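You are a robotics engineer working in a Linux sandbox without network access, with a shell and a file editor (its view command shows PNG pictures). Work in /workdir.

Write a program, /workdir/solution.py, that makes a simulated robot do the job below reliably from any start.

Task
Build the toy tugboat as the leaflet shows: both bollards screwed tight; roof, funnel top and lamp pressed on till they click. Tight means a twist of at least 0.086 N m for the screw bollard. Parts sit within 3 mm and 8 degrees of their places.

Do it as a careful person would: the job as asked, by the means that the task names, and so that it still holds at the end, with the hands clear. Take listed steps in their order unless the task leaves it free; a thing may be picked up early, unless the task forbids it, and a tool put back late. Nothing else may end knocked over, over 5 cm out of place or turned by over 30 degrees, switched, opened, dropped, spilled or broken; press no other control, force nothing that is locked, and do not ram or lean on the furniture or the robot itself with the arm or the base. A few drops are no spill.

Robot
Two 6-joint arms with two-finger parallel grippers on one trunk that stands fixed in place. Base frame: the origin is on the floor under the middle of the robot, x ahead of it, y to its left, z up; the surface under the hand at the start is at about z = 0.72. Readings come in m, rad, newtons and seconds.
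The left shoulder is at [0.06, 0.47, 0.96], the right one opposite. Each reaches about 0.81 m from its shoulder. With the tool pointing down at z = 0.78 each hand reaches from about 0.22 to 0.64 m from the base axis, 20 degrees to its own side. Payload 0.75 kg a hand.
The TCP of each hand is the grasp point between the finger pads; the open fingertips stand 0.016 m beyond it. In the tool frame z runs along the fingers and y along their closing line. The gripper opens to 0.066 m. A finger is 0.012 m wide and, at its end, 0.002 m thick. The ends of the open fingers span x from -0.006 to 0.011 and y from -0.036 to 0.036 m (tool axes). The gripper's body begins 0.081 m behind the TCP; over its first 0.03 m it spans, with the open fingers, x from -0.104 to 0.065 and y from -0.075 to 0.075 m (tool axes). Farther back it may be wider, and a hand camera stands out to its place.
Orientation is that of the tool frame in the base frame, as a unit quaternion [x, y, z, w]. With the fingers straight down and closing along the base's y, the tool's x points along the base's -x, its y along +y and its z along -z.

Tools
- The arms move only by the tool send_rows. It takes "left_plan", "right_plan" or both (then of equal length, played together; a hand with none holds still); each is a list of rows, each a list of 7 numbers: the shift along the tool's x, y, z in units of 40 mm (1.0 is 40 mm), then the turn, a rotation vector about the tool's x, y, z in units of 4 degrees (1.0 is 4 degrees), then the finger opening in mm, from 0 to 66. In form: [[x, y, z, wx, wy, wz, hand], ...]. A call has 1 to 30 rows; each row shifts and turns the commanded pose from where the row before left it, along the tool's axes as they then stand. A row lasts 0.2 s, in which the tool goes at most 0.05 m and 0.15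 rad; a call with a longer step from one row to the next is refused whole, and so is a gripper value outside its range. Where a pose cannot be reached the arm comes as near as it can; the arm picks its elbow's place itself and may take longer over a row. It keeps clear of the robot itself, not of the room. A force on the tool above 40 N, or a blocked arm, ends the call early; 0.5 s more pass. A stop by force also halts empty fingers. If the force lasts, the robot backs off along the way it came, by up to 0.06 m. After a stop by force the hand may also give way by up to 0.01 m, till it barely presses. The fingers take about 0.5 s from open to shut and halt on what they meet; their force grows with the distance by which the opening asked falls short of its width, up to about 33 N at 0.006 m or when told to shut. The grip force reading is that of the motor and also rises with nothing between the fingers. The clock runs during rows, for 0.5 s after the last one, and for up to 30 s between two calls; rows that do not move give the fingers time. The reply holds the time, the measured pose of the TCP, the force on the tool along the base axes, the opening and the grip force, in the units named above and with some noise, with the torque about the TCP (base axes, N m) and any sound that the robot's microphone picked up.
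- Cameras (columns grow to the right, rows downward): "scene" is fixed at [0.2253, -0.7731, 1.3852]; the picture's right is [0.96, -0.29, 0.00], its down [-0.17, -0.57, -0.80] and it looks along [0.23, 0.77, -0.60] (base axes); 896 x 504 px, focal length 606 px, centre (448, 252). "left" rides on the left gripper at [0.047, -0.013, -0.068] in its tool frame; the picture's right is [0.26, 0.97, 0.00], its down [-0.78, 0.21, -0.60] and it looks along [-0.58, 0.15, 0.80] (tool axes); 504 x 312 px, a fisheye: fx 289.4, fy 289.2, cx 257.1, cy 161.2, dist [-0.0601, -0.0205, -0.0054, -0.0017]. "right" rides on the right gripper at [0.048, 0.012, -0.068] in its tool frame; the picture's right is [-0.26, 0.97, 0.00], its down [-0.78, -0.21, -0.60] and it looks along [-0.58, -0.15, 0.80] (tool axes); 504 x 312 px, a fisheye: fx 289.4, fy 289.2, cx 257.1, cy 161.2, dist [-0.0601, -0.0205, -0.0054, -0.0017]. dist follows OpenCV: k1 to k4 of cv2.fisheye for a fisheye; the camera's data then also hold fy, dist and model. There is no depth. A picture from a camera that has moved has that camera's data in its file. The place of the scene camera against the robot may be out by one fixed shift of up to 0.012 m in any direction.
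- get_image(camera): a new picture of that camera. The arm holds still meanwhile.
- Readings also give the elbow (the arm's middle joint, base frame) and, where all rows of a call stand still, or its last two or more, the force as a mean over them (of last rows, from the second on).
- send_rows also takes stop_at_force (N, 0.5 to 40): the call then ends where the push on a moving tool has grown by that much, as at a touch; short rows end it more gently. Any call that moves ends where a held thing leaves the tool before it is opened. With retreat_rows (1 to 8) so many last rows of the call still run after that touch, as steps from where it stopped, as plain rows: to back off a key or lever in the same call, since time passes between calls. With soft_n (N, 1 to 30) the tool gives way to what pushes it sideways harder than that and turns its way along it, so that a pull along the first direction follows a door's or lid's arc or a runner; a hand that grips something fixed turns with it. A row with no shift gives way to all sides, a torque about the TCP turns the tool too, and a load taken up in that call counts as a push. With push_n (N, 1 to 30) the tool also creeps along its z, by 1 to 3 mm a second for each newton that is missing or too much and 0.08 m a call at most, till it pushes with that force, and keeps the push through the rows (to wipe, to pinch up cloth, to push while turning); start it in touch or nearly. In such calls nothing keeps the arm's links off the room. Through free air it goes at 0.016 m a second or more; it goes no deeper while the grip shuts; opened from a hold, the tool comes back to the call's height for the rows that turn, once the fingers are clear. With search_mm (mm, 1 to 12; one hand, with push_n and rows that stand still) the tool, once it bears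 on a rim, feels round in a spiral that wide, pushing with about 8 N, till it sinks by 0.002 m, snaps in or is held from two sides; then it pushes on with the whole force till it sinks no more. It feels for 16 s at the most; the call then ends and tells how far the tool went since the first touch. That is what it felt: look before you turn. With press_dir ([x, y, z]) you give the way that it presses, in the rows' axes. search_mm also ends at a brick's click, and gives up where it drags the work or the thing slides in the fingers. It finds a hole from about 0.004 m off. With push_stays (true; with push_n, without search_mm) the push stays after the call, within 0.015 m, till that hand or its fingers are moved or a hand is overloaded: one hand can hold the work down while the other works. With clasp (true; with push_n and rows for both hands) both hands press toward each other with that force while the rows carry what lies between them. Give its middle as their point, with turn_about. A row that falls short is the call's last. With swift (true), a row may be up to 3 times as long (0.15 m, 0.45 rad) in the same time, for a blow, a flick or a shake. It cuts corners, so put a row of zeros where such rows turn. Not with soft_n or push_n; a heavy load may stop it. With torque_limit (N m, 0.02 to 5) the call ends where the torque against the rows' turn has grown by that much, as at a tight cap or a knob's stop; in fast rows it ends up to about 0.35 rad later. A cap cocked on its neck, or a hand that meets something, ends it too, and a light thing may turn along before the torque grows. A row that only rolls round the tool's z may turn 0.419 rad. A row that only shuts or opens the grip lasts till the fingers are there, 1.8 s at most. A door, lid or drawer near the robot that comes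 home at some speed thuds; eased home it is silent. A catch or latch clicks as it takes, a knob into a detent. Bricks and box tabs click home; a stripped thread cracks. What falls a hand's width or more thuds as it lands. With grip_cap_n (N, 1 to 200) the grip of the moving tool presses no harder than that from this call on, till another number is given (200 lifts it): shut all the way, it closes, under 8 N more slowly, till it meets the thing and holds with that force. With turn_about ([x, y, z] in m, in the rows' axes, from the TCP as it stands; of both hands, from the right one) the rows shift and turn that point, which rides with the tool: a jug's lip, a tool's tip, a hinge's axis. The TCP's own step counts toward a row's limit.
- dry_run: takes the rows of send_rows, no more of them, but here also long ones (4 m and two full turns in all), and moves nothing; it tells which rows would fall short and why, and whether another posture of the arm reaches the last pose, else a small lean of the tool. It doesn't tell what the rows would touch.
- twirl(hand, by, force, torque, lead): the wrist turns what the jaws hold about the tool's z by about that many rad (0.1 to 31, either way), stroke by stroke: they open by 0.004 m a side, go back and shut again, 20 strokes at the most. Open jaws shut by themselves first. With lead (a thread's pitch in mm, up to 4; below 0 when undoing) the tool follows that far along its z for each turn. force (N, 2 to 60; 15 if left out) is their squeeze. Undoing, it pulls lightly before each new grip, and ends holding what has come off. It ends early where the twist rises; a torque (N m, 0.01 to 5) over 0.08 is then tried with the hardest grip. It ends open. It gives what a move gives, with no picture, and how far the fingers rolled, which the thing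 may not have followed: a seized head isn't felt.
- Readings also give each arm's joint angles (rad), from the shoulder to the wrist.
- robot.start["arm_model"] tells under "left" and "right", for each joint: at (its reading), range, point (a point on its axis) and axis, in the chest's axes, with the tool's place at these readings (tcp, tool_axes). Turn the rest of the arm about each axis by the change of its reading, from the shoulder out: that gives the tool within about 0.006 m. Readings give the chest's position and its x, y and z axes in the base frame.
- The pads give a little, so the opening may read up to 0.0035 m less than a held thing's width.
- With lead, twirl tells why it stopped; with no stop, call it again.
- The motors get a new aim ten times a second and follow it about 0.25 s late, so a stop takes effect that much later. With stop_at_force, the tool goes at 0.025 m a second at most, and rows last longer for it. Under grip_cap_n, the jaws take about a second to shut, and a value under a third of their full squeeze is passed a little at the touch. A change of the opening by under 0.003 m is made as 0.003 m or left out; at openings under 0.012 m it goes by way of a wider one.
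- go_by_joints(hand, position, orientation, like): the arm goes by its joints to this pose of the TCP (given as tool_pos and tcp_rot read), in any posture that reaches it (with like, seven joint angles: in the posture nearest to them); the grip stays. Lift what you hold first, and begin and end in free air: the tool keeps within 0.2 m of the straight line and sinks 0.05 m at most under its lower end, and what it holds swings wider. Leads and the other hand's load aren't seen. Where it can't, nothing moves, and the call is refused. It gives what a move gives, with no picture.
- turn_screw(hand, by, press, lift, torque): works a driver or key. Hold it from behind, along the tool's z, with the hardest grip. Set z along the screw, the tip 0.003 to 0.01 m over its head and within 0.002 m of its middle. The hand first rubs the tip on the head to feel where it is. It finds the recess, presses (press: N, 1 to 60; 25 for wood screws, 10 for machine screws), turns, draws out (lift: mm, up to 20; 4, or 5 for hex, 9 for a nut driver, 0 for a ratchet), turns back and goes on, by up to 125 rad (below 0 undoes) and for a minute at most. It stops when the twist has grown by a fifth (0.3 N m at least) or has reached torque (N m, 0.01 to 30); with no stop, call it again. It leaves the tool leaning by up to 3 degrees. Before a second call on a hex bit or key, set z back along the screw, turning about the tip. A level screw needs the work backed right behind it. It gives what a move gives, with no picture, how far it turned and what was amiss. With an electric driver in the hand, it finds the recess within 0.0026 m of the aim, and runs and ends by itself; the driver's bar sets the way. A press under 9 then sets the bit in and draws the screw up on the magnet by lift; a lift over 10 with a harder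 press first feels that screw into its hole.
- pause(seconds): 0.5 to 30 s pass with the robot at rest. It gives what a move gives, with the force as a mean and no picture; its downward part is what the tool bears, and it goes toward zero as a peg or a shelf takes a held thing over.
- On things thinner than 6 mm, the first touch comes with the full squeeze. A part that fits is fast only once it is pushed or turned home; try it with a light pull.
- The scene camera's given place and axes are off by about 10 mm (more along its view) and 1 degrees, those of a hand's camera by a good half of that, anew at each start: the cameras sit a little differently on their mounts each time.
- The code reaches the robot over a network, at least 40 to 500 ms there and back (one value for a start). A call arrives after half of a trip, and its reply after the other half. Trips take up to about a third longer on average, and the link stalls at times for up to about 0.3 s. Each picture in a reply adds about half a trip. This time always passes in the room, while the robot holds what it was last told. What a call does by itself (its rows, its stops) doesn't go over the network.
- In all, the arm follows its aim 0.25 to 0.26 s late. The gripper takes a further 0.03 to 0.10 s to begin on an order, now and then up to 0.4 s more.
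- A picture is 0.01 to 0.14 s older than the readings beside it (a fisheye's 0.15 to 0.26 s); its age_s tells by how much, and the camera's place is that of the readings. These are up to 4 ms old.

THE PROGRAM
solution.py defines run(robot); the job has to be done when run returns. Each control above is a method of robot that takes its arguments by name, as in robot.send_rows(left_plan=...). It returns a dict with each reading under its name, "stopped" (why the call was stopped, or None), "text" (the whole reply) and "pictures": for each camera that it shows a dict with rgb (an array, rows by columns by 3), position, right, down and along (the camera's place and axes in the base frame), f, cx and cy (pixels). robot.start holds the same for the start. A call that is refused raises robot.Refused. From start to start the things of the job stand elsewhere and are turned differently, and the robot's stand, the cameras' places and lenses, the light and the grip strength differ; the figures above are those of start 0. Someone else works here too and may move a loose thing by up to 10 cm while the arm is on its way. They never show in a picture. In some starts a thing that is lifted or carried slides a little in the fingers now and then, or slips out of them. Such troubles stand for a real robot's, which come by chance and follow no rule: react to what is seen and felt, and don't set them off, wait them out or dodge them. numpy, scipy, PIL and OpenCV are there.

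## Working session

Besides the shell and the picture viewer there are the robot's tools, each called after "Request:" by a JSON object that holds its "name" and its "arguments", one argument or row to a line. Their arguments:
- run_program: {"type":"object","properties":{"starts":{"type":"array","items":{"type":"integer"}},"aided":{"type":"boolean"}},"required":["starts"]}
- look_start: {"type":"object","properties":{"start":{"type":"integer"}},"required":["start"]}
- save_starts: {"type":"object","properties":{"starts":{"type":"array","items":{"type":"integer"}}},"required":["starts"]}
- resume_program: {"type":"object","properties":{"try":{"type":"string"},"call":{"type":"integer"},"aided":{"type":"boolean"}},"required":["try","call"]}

Start 0 reads:
clock: 0.0
left_tool_pos: [0.3698, 0.1932, 0.9773]
left_tcp_rot: [0.001, 1.0, 0.008, -0.008]
left_force: [-0.1, -0.6, -1.0]
left_ft_torque: [0.01, 0.0, 0.0]
left_opening: 0.0661
left_grip_force: 0.1
left_joint angles: [0.73, 0.23, 0.0, 1.546, 0.0, 1.388, 0.726]
left_elbow: [0.1538, 0.3859, 1.238]
right_tool_pos: [0.3159, -0.1587, 1.0527]
right_tcp_rot: [-0.004, 1.0, -0.009, -0.007]
right_force: [-0.8, -0.1, -0.6]
right_ft_torque: [0.0, -0.01, 0.0]
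right_opening: 0.0661
right_grip_force: 0.1
right_joint angles: [0.883, 0.162, 0.0, 1.388, 0.0, 1.613, 0.874]
right_elbow: [0.128, -0.3868, 1.246]
chest position: [0.0001, 0.0001, 0.96]
chest axes: [[1.0, 0.0004, 0.0], [-0.0004, 1.0, 0.0], [0.0, 0.0, 1.0]]
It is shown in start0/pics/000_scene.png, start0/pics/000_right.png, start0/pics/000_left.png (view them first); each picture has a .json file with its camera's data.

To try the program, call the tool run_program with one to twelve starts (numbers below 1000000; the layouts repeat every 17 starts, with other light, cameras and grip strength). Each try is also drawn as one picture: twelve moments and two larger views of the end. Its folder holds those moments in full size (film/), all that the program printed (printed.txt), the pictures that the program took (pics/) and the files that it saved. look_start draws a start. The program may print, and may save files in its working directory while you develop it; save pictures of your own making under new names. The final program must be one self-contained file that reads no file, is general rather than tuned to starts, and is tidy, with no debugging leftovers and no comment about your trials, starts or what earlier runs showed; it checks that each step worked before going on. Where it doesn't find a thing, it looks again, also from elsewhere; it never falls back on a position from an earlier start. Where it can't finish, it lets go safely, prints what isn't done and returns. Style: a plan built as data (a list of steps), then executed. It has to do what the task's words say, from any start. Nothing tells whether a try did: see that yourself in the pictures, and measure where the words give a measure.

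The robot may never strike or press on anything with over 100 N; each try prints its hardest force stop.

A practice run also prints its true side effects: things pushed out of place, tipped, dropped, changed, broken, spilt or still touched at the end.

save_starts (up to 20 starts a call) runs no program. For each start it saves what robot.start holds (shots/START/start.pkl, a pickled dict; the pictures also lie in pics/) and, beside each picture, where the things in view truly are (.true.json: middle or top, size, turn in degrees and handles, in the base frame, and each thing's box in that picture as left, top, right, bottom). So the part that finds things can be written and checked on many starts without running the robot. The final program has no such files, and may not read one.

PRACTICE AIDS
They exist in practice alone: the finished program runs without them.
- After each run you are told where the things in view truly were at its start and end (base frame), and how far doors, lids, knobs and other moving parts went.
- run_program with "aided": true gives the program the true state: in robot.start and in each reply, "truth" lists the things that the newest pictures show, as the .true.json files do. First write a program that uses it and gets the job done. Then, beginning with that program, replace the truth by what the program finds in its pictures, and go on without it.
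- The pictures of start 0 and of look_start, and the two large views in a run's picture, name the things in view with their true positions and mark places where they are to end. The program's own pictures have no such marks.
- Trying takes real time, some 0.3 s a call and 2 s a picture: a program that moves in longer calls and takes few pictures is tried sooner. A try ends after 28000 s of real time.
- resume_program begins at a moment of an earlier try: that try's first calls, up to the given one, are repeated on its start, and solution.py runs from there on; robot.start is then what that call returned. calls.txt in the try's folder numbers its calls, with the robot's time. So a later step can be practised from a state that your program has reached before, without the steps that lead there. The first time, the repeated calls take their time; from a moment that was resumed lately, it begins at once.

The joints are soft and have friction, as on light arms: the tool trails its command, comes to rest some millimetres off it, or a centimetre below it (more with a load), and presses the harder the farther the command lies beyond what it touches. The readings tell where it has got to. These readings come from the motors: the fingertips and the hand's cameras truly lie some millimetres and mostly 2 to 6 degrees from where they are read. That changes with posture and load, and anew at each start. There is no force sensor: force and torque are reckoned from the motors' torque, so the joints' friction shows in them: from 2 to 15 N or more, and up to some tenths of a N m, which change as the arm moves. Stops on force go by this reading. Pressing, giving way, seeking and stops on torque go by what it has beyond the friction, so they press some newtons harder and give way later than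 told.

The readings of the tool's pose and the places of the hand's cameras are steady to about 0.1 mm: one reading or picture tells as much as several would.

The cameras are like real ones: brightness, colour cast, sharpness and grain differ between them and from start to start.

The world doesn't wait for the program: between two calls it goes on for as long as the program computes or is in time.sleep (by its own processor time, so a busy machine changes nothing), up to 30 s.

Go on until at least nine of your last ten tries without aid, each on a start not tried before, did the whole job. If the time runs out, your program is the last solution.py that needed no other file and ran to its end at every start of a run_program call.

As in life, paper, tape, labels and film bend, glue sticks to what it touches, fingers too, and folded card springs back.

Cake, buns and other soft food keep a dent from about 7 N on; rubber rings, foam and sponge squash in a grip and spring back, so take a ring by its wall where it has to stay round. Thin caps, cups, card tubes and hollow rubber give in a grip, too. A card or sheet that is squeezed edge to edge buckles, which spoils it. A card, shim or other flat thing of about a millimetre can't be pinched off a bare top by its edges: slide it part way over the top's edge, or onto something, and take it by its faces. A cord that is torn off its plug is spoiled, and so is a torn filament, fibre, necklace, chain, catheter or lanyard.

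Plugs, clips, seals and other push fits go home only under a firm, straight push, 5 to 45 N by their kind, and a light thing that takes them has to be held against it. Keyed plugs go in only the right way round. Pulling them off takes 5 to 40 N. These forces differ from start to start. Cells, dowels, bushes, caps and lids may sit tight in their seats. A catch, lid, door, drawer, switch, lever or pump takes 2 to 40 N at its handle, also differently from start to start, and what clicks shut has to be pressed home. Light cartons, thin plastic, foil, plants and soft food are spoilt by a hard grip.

```bash
cd /workdir; ls -laR . | head -50; cat start0/pics/*.json; nproc; free -g; python3 -V
```

```text
.:
total 16
drwxr-xr-x  4 agent agent 4096 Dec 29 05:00 .
drwxr-xr-x 22 root  root  4096 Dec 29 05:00 ..
drwxr-xr-x  2 agent agent 4096 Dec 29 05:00 pics
drwxr-xr-x  3 agent agent 4096 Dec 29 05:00 start0

./pics:
total 8
drwxr-xr-x 2 agent agent 4096 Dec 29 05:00 .
drwxr-xr-x 4 agent agent 4096 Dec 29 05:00 ..

./start0:
total 12
drwxr-xr-x 3 agent agent 4096 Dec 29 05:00 .
drwxr-xr-x 4 agent agent 4096 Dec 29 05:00 ..
drwxr-xr-x 2 agent agent 4096 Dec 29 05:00 pics

./start0/pics:
total 1260
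drwxr-xr-x 2 agent agent   4096 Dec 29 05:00 .
drwxr-xr-x 3 agent agent   4096 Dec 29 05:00 ..
-rw-r--r-- 1 agent agent    277 Jan  1  1970 000_left.json
-rw-r--r-- 1 agent agent 208612 Jan  1  1970 000_left.png
-rw-r--r-- 1 agent agent    279 Jan  1  1970 000_right.json
-rw-r--r-- 1 agent agent 259747 Jan  1  1970 000_right.png
-rw-r--r-- 1 agent agent    199 Jan  1  1970 000_scene.json
-rw-r--r-- 1 agent agent 797830 Jan  1  1970 000_scene.png
{"position": [0.3233, 0.1797, 1.0455], "right": [-0.2526, 0.9674, 0.0178], "down": [0.7856, 0.1943, 0.5874], "along": [0.5648, 0.1624, -0.8091], "f": 289.4, "cx": 257.1, "cy": 161.2, "fy": 289.2, "dist": [-0.0601, -0.0205, -0.0054, -0.0017], "model": "fisheye", "age_s": 0.218}{"position": [0.2686, -0.1452, 1.1201], "right": [0.2489, 0.9683, -0.0205], "down": [0.7852, -0.1893, 0.5896], "along": [0.5671, -0.1629, -0.8074], "f": 289.4, "cx": 257.1, "cy": 161.2, "fy": 289.2, "dist": [-0.0601, -0.0205, -0.0054, -0.0017], "model": "fisheye", "age_s": 0.19}{"position": [0.2253, -0.7731, 1.3852], "right": [0.9574, -0.2888, 0.0], "down": [-0.1726, -0.5722, -0.8018], "along": [0.2315, 0.7676, -0.5976], "f": 606.2, "cx": 448.0, "cy": 252.0, "age_s": 0.078}2
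               total        used        free      shared  buff/cache   available
Mem:               3           0           3           0           0           3
Swap:              0           0           0
Python 3.13.15
```

View /workdir/start0/pics/000_scene.png

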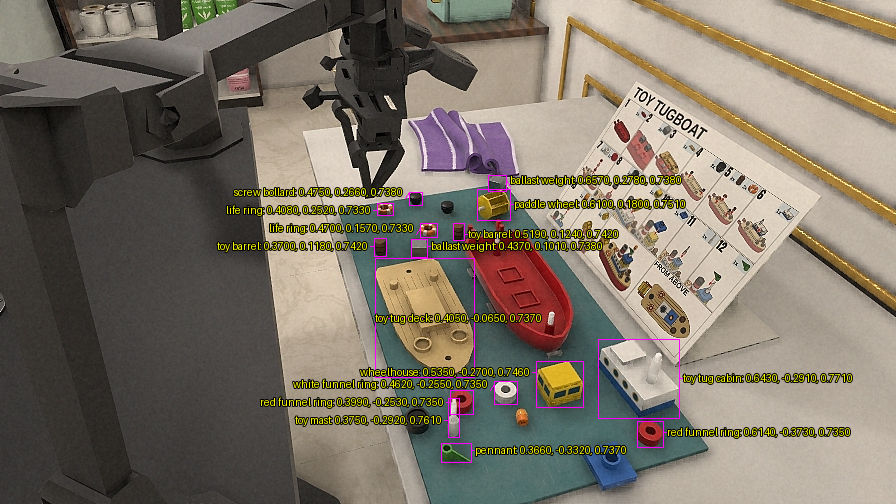

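View /workdir/start0/pics/000_right.png

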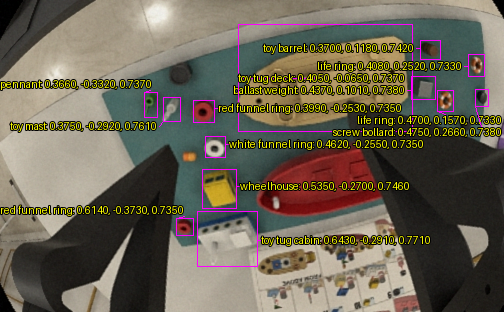

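View /workdir/start0/pics/000_left.png

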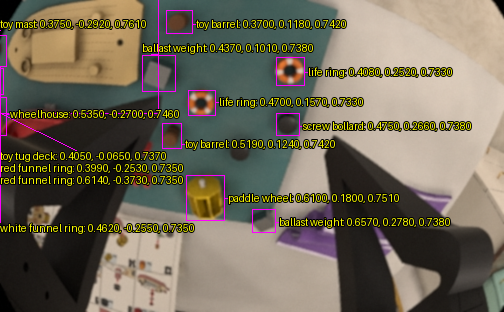

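Request:
{"name": "save_starts", "arguments": {
  "starts": [0,1,2,3,4,5,6,7,8,9,10,11,12,13,14,15,16]
}}

```text
shots/0: start.pkl, pics/000_scene.true.json, pics/000_right.true.json, pics/000_left.true.json
shots/1: start.pkl, pics/000_scene.true.json, pics/000_right.true.json, pics/000_left.true.json
shots/2: start.pkl, pics/000_scene.true.json, pics/000_right.true.json, pics/000_left.true.json
shots/3: start.pkl, pics/000_scene.true.json, pics/000_right.true.json, pics/000_left.true.json
shots/4: start.pkl, pics/000_scene.true.json, pics/000_right.true.json, pics/000_left.true.json
shots/5: start.pkl, pics/000_scene.true.json, pics/000_right.true.json, pics/000_left.true.json
shots/6: start.pkl, pics/000_scene.true.json, pics/000_right.true.json, pics/000_left.true.json
shots/7: start.pkl, pics/000_scene.true.json, pics/000_right.true.json, pics/000_left.true.json
shots/8: start.pkl, pics/000_scene.true.json, pics/000_right.true.json, pics/000_left.true.json
shots/9: start.pkl, pics/000_scene.true.json, pics/000_right.true.json, pics/000_left.true.json
shots/10: start.pkl, pics/000_scene.true.json, pics/000_right.true.json, pics/000_left.true.json
shots/11: start.pkl, pics/000_scene.true.json, pics/000_right.true.json, pics/000_left.true.json
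shots/12: start.pkl, pics/000_scene.true.json, pics/000_right.true.json, pics/000_left.true.json
shots/13: start.pkl, pics/000_scene.true.json, pics/000_right.true.json, pics/000_left.true.json
shots/14: start.pkl, pics/000_scene.true.json, pics/000_right.true.json, pics/000_left.true.json
shots/15: start.pkl, pics/000_scene.true.json, pics/000_right.true.json, pics/000_left.true.json
shots/16: start.pkl, pics/000_scene.true.json, pics/000_right.true.json, pics/000_left.true.json
```

```bash
cd /workdir; ls -R shots/0; cat shots/0/pics/000_scene.true.json; echo; cat shots/0/pics/000_right.true.json; python3 -c "
import pickle
d=pickle.load(open('shots/0/start.pkl','rb'))
for k,v in d.items():
    if k=='pictures':
        for c,p in v.items(): print(c,{a:(b.shape if hasattr(b,'shape') else b) for a,b in p.items()})
    else: print(k,v)
"; pip list 2>/dev/null
```

```text
shots/0:
pics
start.pkl

shots/0/pics:
000_left.json
000_left.png
000_left.true.json
000_right.json
000_right.png
000_right.true.json
000_scene.json
000_scene.png
000_scene.true.json
{"time_s": 0.0, "things": [{"name": "ballast weight", "centre": [0.657, 0.278, 0.738], "size": [0.028, 0.028, 0.02], "yaw": -46.0, "tilt": 0, "foot_top_z": [0.728, 0.748], "box": [488, 175, 506, 191]}, {"name": "ballast weight", "centre": [0.437, 0.101, 0.738], "size": [0.028, 0.028, 0.02], "yaw": 76.0, "tilt": 0, "foot_top_z": [0.728, 0.748], "box": [411, 239, 427, 257]}, {"name": "toy tug deck", "centre": [0.405, -0.065, 0.737], "size": [0.27, 0.116, 0.019], "yaw": -89.0, "tilt": 0, "foot_top_z": [0.728, 0.747], "box": [375, 258, 474, 377]}, {"name": "toy tug cabin", "centre": [0.643, -0.291, 0.771], "size": [0.1, 0.056, 0.087], "yaw": 94.0, "tilt": 0, "foot_top_z": [0.728, 0.815], "box": [598, 339, 679, 418]}, {"name":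 "wheelhouse", "centre": [0.535, -0.27, 0.746], "size": [0.042, 0.048, 0.036], "yaw": -88.0, "tilt": 0, "foot_top_z": [0.728, 0.764], "box": [536, 361, 583, 407]}, {"name": "red funnel ring", "centre": [0.399, -0.253, 0.735], "size": [0.03, 0.03, 0.014], "yaw": 101.0, "tilt": 0, "foot_top_z": [0.728, 0.742], "box": [450, 390, 473, 414]}, {"name": "white funnel ring", "centre": [0.462, -0.255, 0.735], "size": [0.03, 0.03, 0.014], "yaw": 86.0, "tilt": 0, "foot_top_z": [0.728, 0.742], "box": [494, 381, 517, 404]}, {"name": "red funnel ring", "centre": [0.614, -0.373, 0.735], "size": [0.03, 0.03, 0.014], "yaw": -7.0, "tilt": 0, "foot_top_z": [0.728, 0.742], "box": [637, 421, 663, 447]}, {"name": "toy mast", "centre": [0.375, -0.292, 0.761], "size": [0.014, 0.014, 0.066], "yaw": -83.0, "tilt": 0, "foot_top_z": [0.728, 0.794], "box": [448, 398, 459, 437]}, {"name": "pennant", "centre": [0.366, -0.332, 0.737], "size": [0.039, 0.014, 0.018], "yaw": 140.0, "tilt": 0, "foot_top_z": [0.728, 0.746], "box": [441, 443, 471, 462]}, {"name": "life ring", "centre": [0.408, 0.252, 0.733], "size": [0.032, 0.032, 0.011], "yaw": -85.0, "tilt": 0, "foot_top_z": [0.728, 0.739], "box": [377, 203, 393, 215]}, {"name": "toy barrel", "centre": [0.519, 0.124, 0.742], "size": [0.02, 0.02, 0.028], "yaw": -102.0, "tilt": 0, "foot_top_z": [0.728, 0.756], "box": [453, 223, 464, 240]}, {"name": "life ring", "centre": [0.47, 0.157, 0.733], "size": [0.032, 0.032, 0.011], "yaw": 39.0, "tilt": 0, "foot_top_z": [0.728, 0.739], "box": [420, 223, 437, 237]}, {"name": "toy barrel", "centre": [0.37, 0.118, 0.742], "size": [0.02, 0.02, 0.028], "yaw": -95.0, "tilt": 0, "foot_top_z": [0.728, 0.756], "box": [374, 238, 386, 256]}, {"name": "paddle wheel", "centre": [0.61, 0.18, 0.751], "size": [0.046, 0.066, 0.046], "yaw":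 -76.0, "tilt": 0, "foot_top_z": [0.728, 0.774], "box": [477, 189, 510, 220]}, {"name": "screw bollard", "centre": [0.475, 0.266, 0.738], "size": [0.026, 0.026, 0.02], "yaw": 16.0, "tilt": 0, "foot_top_z": [0.728, 0.748], "box": [409, 192, 422, 205]}]}
{"time_s": 0.0, "things": [{"name": "ballast weight", "centre": [0.657, 0.278, 0.738], "size": [0.028, 0.028, 0.02], "yaw": -46.0, "tilt": 0, "foot_top_z": [0.728, 0.748]}, {"name": "ballast weight", "centre": [0.437, 0.101, 0.738], "size": [0.028, 0.028, 0.02], "yaw": 76.0, "tilt": 0, "foot_top_z": [0.728, 0.748], "box": [411, 76, 435, 99]}, {"name": "toy tug deck", "centre": [0.405, -0.065, 0.737], "size": [0.27, 0.116, 0.019], "yaw": -89.0, "tilt": 0, "foot_top_z": [0.728, 0.747], "box": [238, 24, 412, 131]}, {"name": "toy tug cabin", "centre": [0.643, -0.291, 0.771], "size": [0.1, 0.056, 0.087], "yaw": 94.0, "tilt": 0, "foot_top_z": [0.728, 0.815], "box": [197, 211, 257, 266]}, {"name": "wheelhouse", "centre": [0.535, -0.27, 0.746], "size": [0.042, 0.048, 0.036], "yaw": -88.0, "tilt": 0, "foot_top_z": [0.728, 0.764], "box": [202, 169, 236, 208]}, {"name": "red funnel ring", "centre": [0.399, -0.253, 0.735], "size": [0.03, 0.03, 0.014], "yaw": 101.0, "tilt": 0, "foot_top_z": [0.728, 0.742], "box": [193, 100, 214, 122]}, {"name": "white funnel ring", "centre": [0.462, -0.255, 0.735], "size": [0.03, 0.03, 0.014], "yaw": 86.0, "tilt": 0, "foot_top_z": [0.728, 0.742], "box": [205, 136, 225, 157]}, {"name": "red funnel ring", "centre": [0.614, -0.373, 0.735], "size": [0.03, 0.03, 0.014], "yaw": -7.0, "tilt": 0, "foot_top_z": [0.728, 0.742], "box": [176, 218, 193, 235]}, {"name": "toy mast", "centre": [0.375, -0.292, 0.761], "size": [0.014, 0.014, 0.066], "yaw": -83.0, "tilt": 0, "foot_top_z": [0.728, 0.794], "box": [163, 97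, 180, 121]}, {"name": "pennant", "centre": [0.366, -0.332, 0.737], "size": [0.039, 0.014, 0.018], "yaw": 140.0, "tilt": 0, "foot_top_z": [0.728, 0.746], "box": [144, 92, 157, 117]}, {"name": "life ring", "centre": [0.408, 0.252, 0.733], "size": [0.032, 0.032, 0.011], "yaw": -85.0, "tilt": 0, "foot_top_z": [0.728, 0.739], "box": [468, 54, 484, 76]}, {"name": "toy barrel", "centre": [0.519, 0.124, 0.742], "size": [0.02, 0.02, 0.028], "yaw": -102.0, "tilt": 0, "foot_top_z": [0.728, 0.756]}, {"name": "life ring", "centre": [0.47, 0.157, 0.733], "size": [0.032, 0.032, 0.011], "yaw": 39.0, "tilt": 0, "foot_top_z": [0.728, 0.739], "box": [437, 90, 453, 111]}, {"name": "toy barrel", "centre": [0.37, 0.118, 0.742], "size": [0.02, 0.02, 0.028], "yaw": -95.0, "tilt": 0, "foot_top_z": [0.728, 0.756], "box": [420, 40, 440, 59]}, {"name": "paddle wheel", "centre": [0.61, 0.18, 0.751], "size": [0.046, 0.066, 0.046], "yaw": -76.0, "tilt": 0, "foot_top_z": [0.728, 0.774]}, {"name": "screw bollard", "centre": [0.475, 0.266, 0.738], "size": [0.026, 0.026, 0.02], "yaw": 16.0, "tilt": 0, "foot_top_z": [0.728, 0.748], "box": [475, 89, 488, 106]}]}stopped None
text clock: 0.0
left_tool_pos: [0.3698, 0.1932, 0.9773]
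left_tcp_rot: [0.001, 1.0, 0.008, -0.008]
left_force: [-0.1, -0.6, -1.0]
left_ft_torque: [0.01, 0.0, 0.0]
left_opening: 0.0661
left_grip_force: 0.1
left_joint angles: [0.73, 0.23, 0.0, 1.546, 0.0, 1.388, 0.726]
left_elbow: [0.1538, 0.3859, 1.238]
right_tool_pos: [0.3159, -0.1587, 1.0527]
right_tcp_rot: [-0.004, 1.0, -0.009, -0.007]
right_force: [-0.8, -0.1, -0.6]
right_ft_torque: [0.0, -0.01, 0.0]
right_opening: 0.0661
right_grip_force: 0.1
right_joint angles: [0.883, 0.162, 0.0, 1.388, 0.0, 1.613, 0.874]
right_elbow: [0.128, -0.3868, 1.246]
chest position: [0.0001, 0.0001, 0.96]
chest axes: [[1.0, 0.0004, 0.0], [-0.0004, 1.0, 0.0], [0.0, 0.0, 1.0]]
clock 0.0
left_tool_pos [0.3698, 0.1932, 0.9773]
left_tcp_rot [0.001, 1.0, 0.008, -0.008]
left_force [-0.1, -0.6, -1.0]
left_ft_torque [0.01, 0.0, 0.0]
left_opening 0.0661
left_grip_force 0.1
left_joint angles [0.73, 0.23, 0.0, 1.546, 0.0, 1.388, 0.726]
left_elbow [0.1538, 0.3859, 1.238]
right_tool_pos [0.3159, -0.1587, 1.0527]
right_tcp_rot [-0.004, 1.0, -0.009, -0.007]
right_force [-0.8, -0.1, -0.6]
right_ft_torque [0.0, -0.01, 0.0]
right_opening 0.0661
right_grip_force 0.1
right_joint angles [0.883, 0.162, 0.0, 1.388, 0.0, 1.613, 0.874]
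right_elbow [0.128, -0.3868, 1.246]
chest position [0.0001, 0.0001, 0.96]
chest axes [[1.0, 0.0004, 0.0], [-0.0004, 1.0, 0.0], [0.0, 0.0, 1.0]]
scene {'position': (3,), 'right': (3,), 'down': (3,), 'along': (3,), 'f': 606.2, 'cx': 448.0, 'cy': 252.0, 'age_s': 0.078, 'rgb': (504, 896, 3)}
right {'position': (3,), 'right': (3,), 'down': (3,), 'along': (3,), 'f': 289.4, 'cx': 257.1, 'cy': 161.2, 'fy': 289.2, 'dist': (4,), 'model': 'fisheye', 'age_s': 0.19, 'rgb': (312, 504, 3)}
left {'position': (3,), 'right': (3,), 'down': (3,), 'along': (3,), 'f': 289.4, 'cx': 257.1, 'cy': 161.2, 'fy': 289.2, 'dist': (4,), 'model': 'fisheye', 'age_s': 0.218, 'rgb': (312, 504, 3)}
arm_model {'left': {'at': [0.72937, 0.23038, 0.0, 1.54654, 0.00017, 1.38736, 0.72553], 'range': [[-3.05433, 3.05433], [-1.81514, 1.22173], [0.0, 0.0], [0.03491, 3.10669], [-3.05433, 3.05433], [-1.8326, 2.19911], [-3.05433, 3.05433]], 'point': [[0.06, 0.47, -0.048], [0.06, 0.47, 0.0], [0.06, 0.47, 0.0], [0.1543, 0.3857, 0.2785], [0.3003, 0.2553, 0.2375], [0.3732, 0.19, 0.2171], [0.3715, 0.1916, 0.1123]], 'axis': [[0.0, 0.0, -1.0], [0.6664, 0.7456, 0.0], [0.0, 0.0, 0.0], [0.6664, 0.7456, 0.0], [-0.7298, 0.6523, 0.2047], [0.6664, 0.7456, -0.0002], [0.0171, -0.015, 0.9997]], 'slides': [False, False, False, False, False, False, False], 'tcp': [0.3699, 0.193, 0.0174], 'tool_axes': [[-0.9999, 0.0029, 0.0163], [0.0031, 0.9999, 0.015], [-0.0163, 0.015, -0.9998]]}, 'right': {'at': [0.88296, 0.16249, 0.0, 1.38823, 0.00035, 1.61321, 0.87493], 'range': [[-3.05433, 3.05433], [-1.81514, 1.22173], [0.0, 0.0], [0.03491, 3.10669], [-3.05433, 3.05433], [-1.8326, 2.19911], [-3.05433, 3.05433]], 'point': [[0.06, -0.47, -0.0481], [0.06, -0.47, 0.0], [0.06, -0.47, 0.0], [0.1281, -0.3871, 0.2864], [0.2551, -0.2326, 0.2904], [0.3186, -0.1554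, 0.2924], [0.317, -0.1571, 0.1877]], 'axis': [[0.0, 0.0, 1.0], [-0.7726, 0.6349, 0.0], [0.0, 0.0, 0.0], [-0.7726, 0.6349, 0.0], [0.6348, 0.7725, 0.02], [-0.7726, 0.6349, 0.0004], [-0.0145, -0.017, -0.9998]], 'slides': [False, False, False, False, False, False, False], 'tcp': [0.3157, -0.1588, 0.0927], 'tool_axes': [[-0.9999, -0.0071, 0.0138], [-0.0073, 0.9998, -0.0169], [-0.0137, -0.017, -0.9998]]}}
```

```bash
cd /workdir; mkdir -p v; python3 -c "
import pickle,cv2,numpy as np
ims=[]
for s in range(17):
    d=pickle.load(open(f'shots/{s}/start.pkl','rb'))
    im=d['pictures']['scene']['rgb'][:,:,::-1]
    ims.append(im)
cv2.imwrite('v/s0.png',cv2.resize(ims[0][60:504,330:850],None,fx=3,fy=3,interpolation=cv2.INTER_CUBIC))
for k in range(0,17,4):
    a=(ims[k:k+4]+[ims[0]*0]*4)[:4]
    cv2.imwrite(f'v/m{k}.png',np.vstack([np.hstack(a[:2]),np.hstack(a[2:])]))
"; python3 -c "import cv2,scipy,numpy;print(cv2.__version__,scipy.__version__,numpy.__version__)"; python3 -c "import torch" ; python3 -c "import mujoco"; python3 -c "import sklearn"; python3 -c "import matplotlib"; which gcc cc g++
```

```text
4.12.0 1.16.1 2.3.5Traceback (most recent call last):
  File "<string>", line 1, in <module>
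    import torch
ModuleNotFoundError: No module named 'torch'
Traceback (most recent call last):
  File "<string>", line 1, in <module>
    import sklearn
ModuleNotFoundError: No module named 'sklearn'
Traceback (most recent call last):
  File "<string>", line 1, in <module>
    import matplotlib
ModuleNotFoundError: No module named 'matplotlib'
which: no gcc in (/usr/local/sbin:/usr/local/bin:/usr/sbin:/usr/bin:/sbin:/bin)
which: no cc in (/usr/local/sbin:/usr/local/bin:/usr/sbin:/usr/bin:/sbin:/bin)
which: no g++ in (/usr/local/sbin:/usr/local/bin:/usr/sbin:/usr/bin:/sbin:/bin)
```

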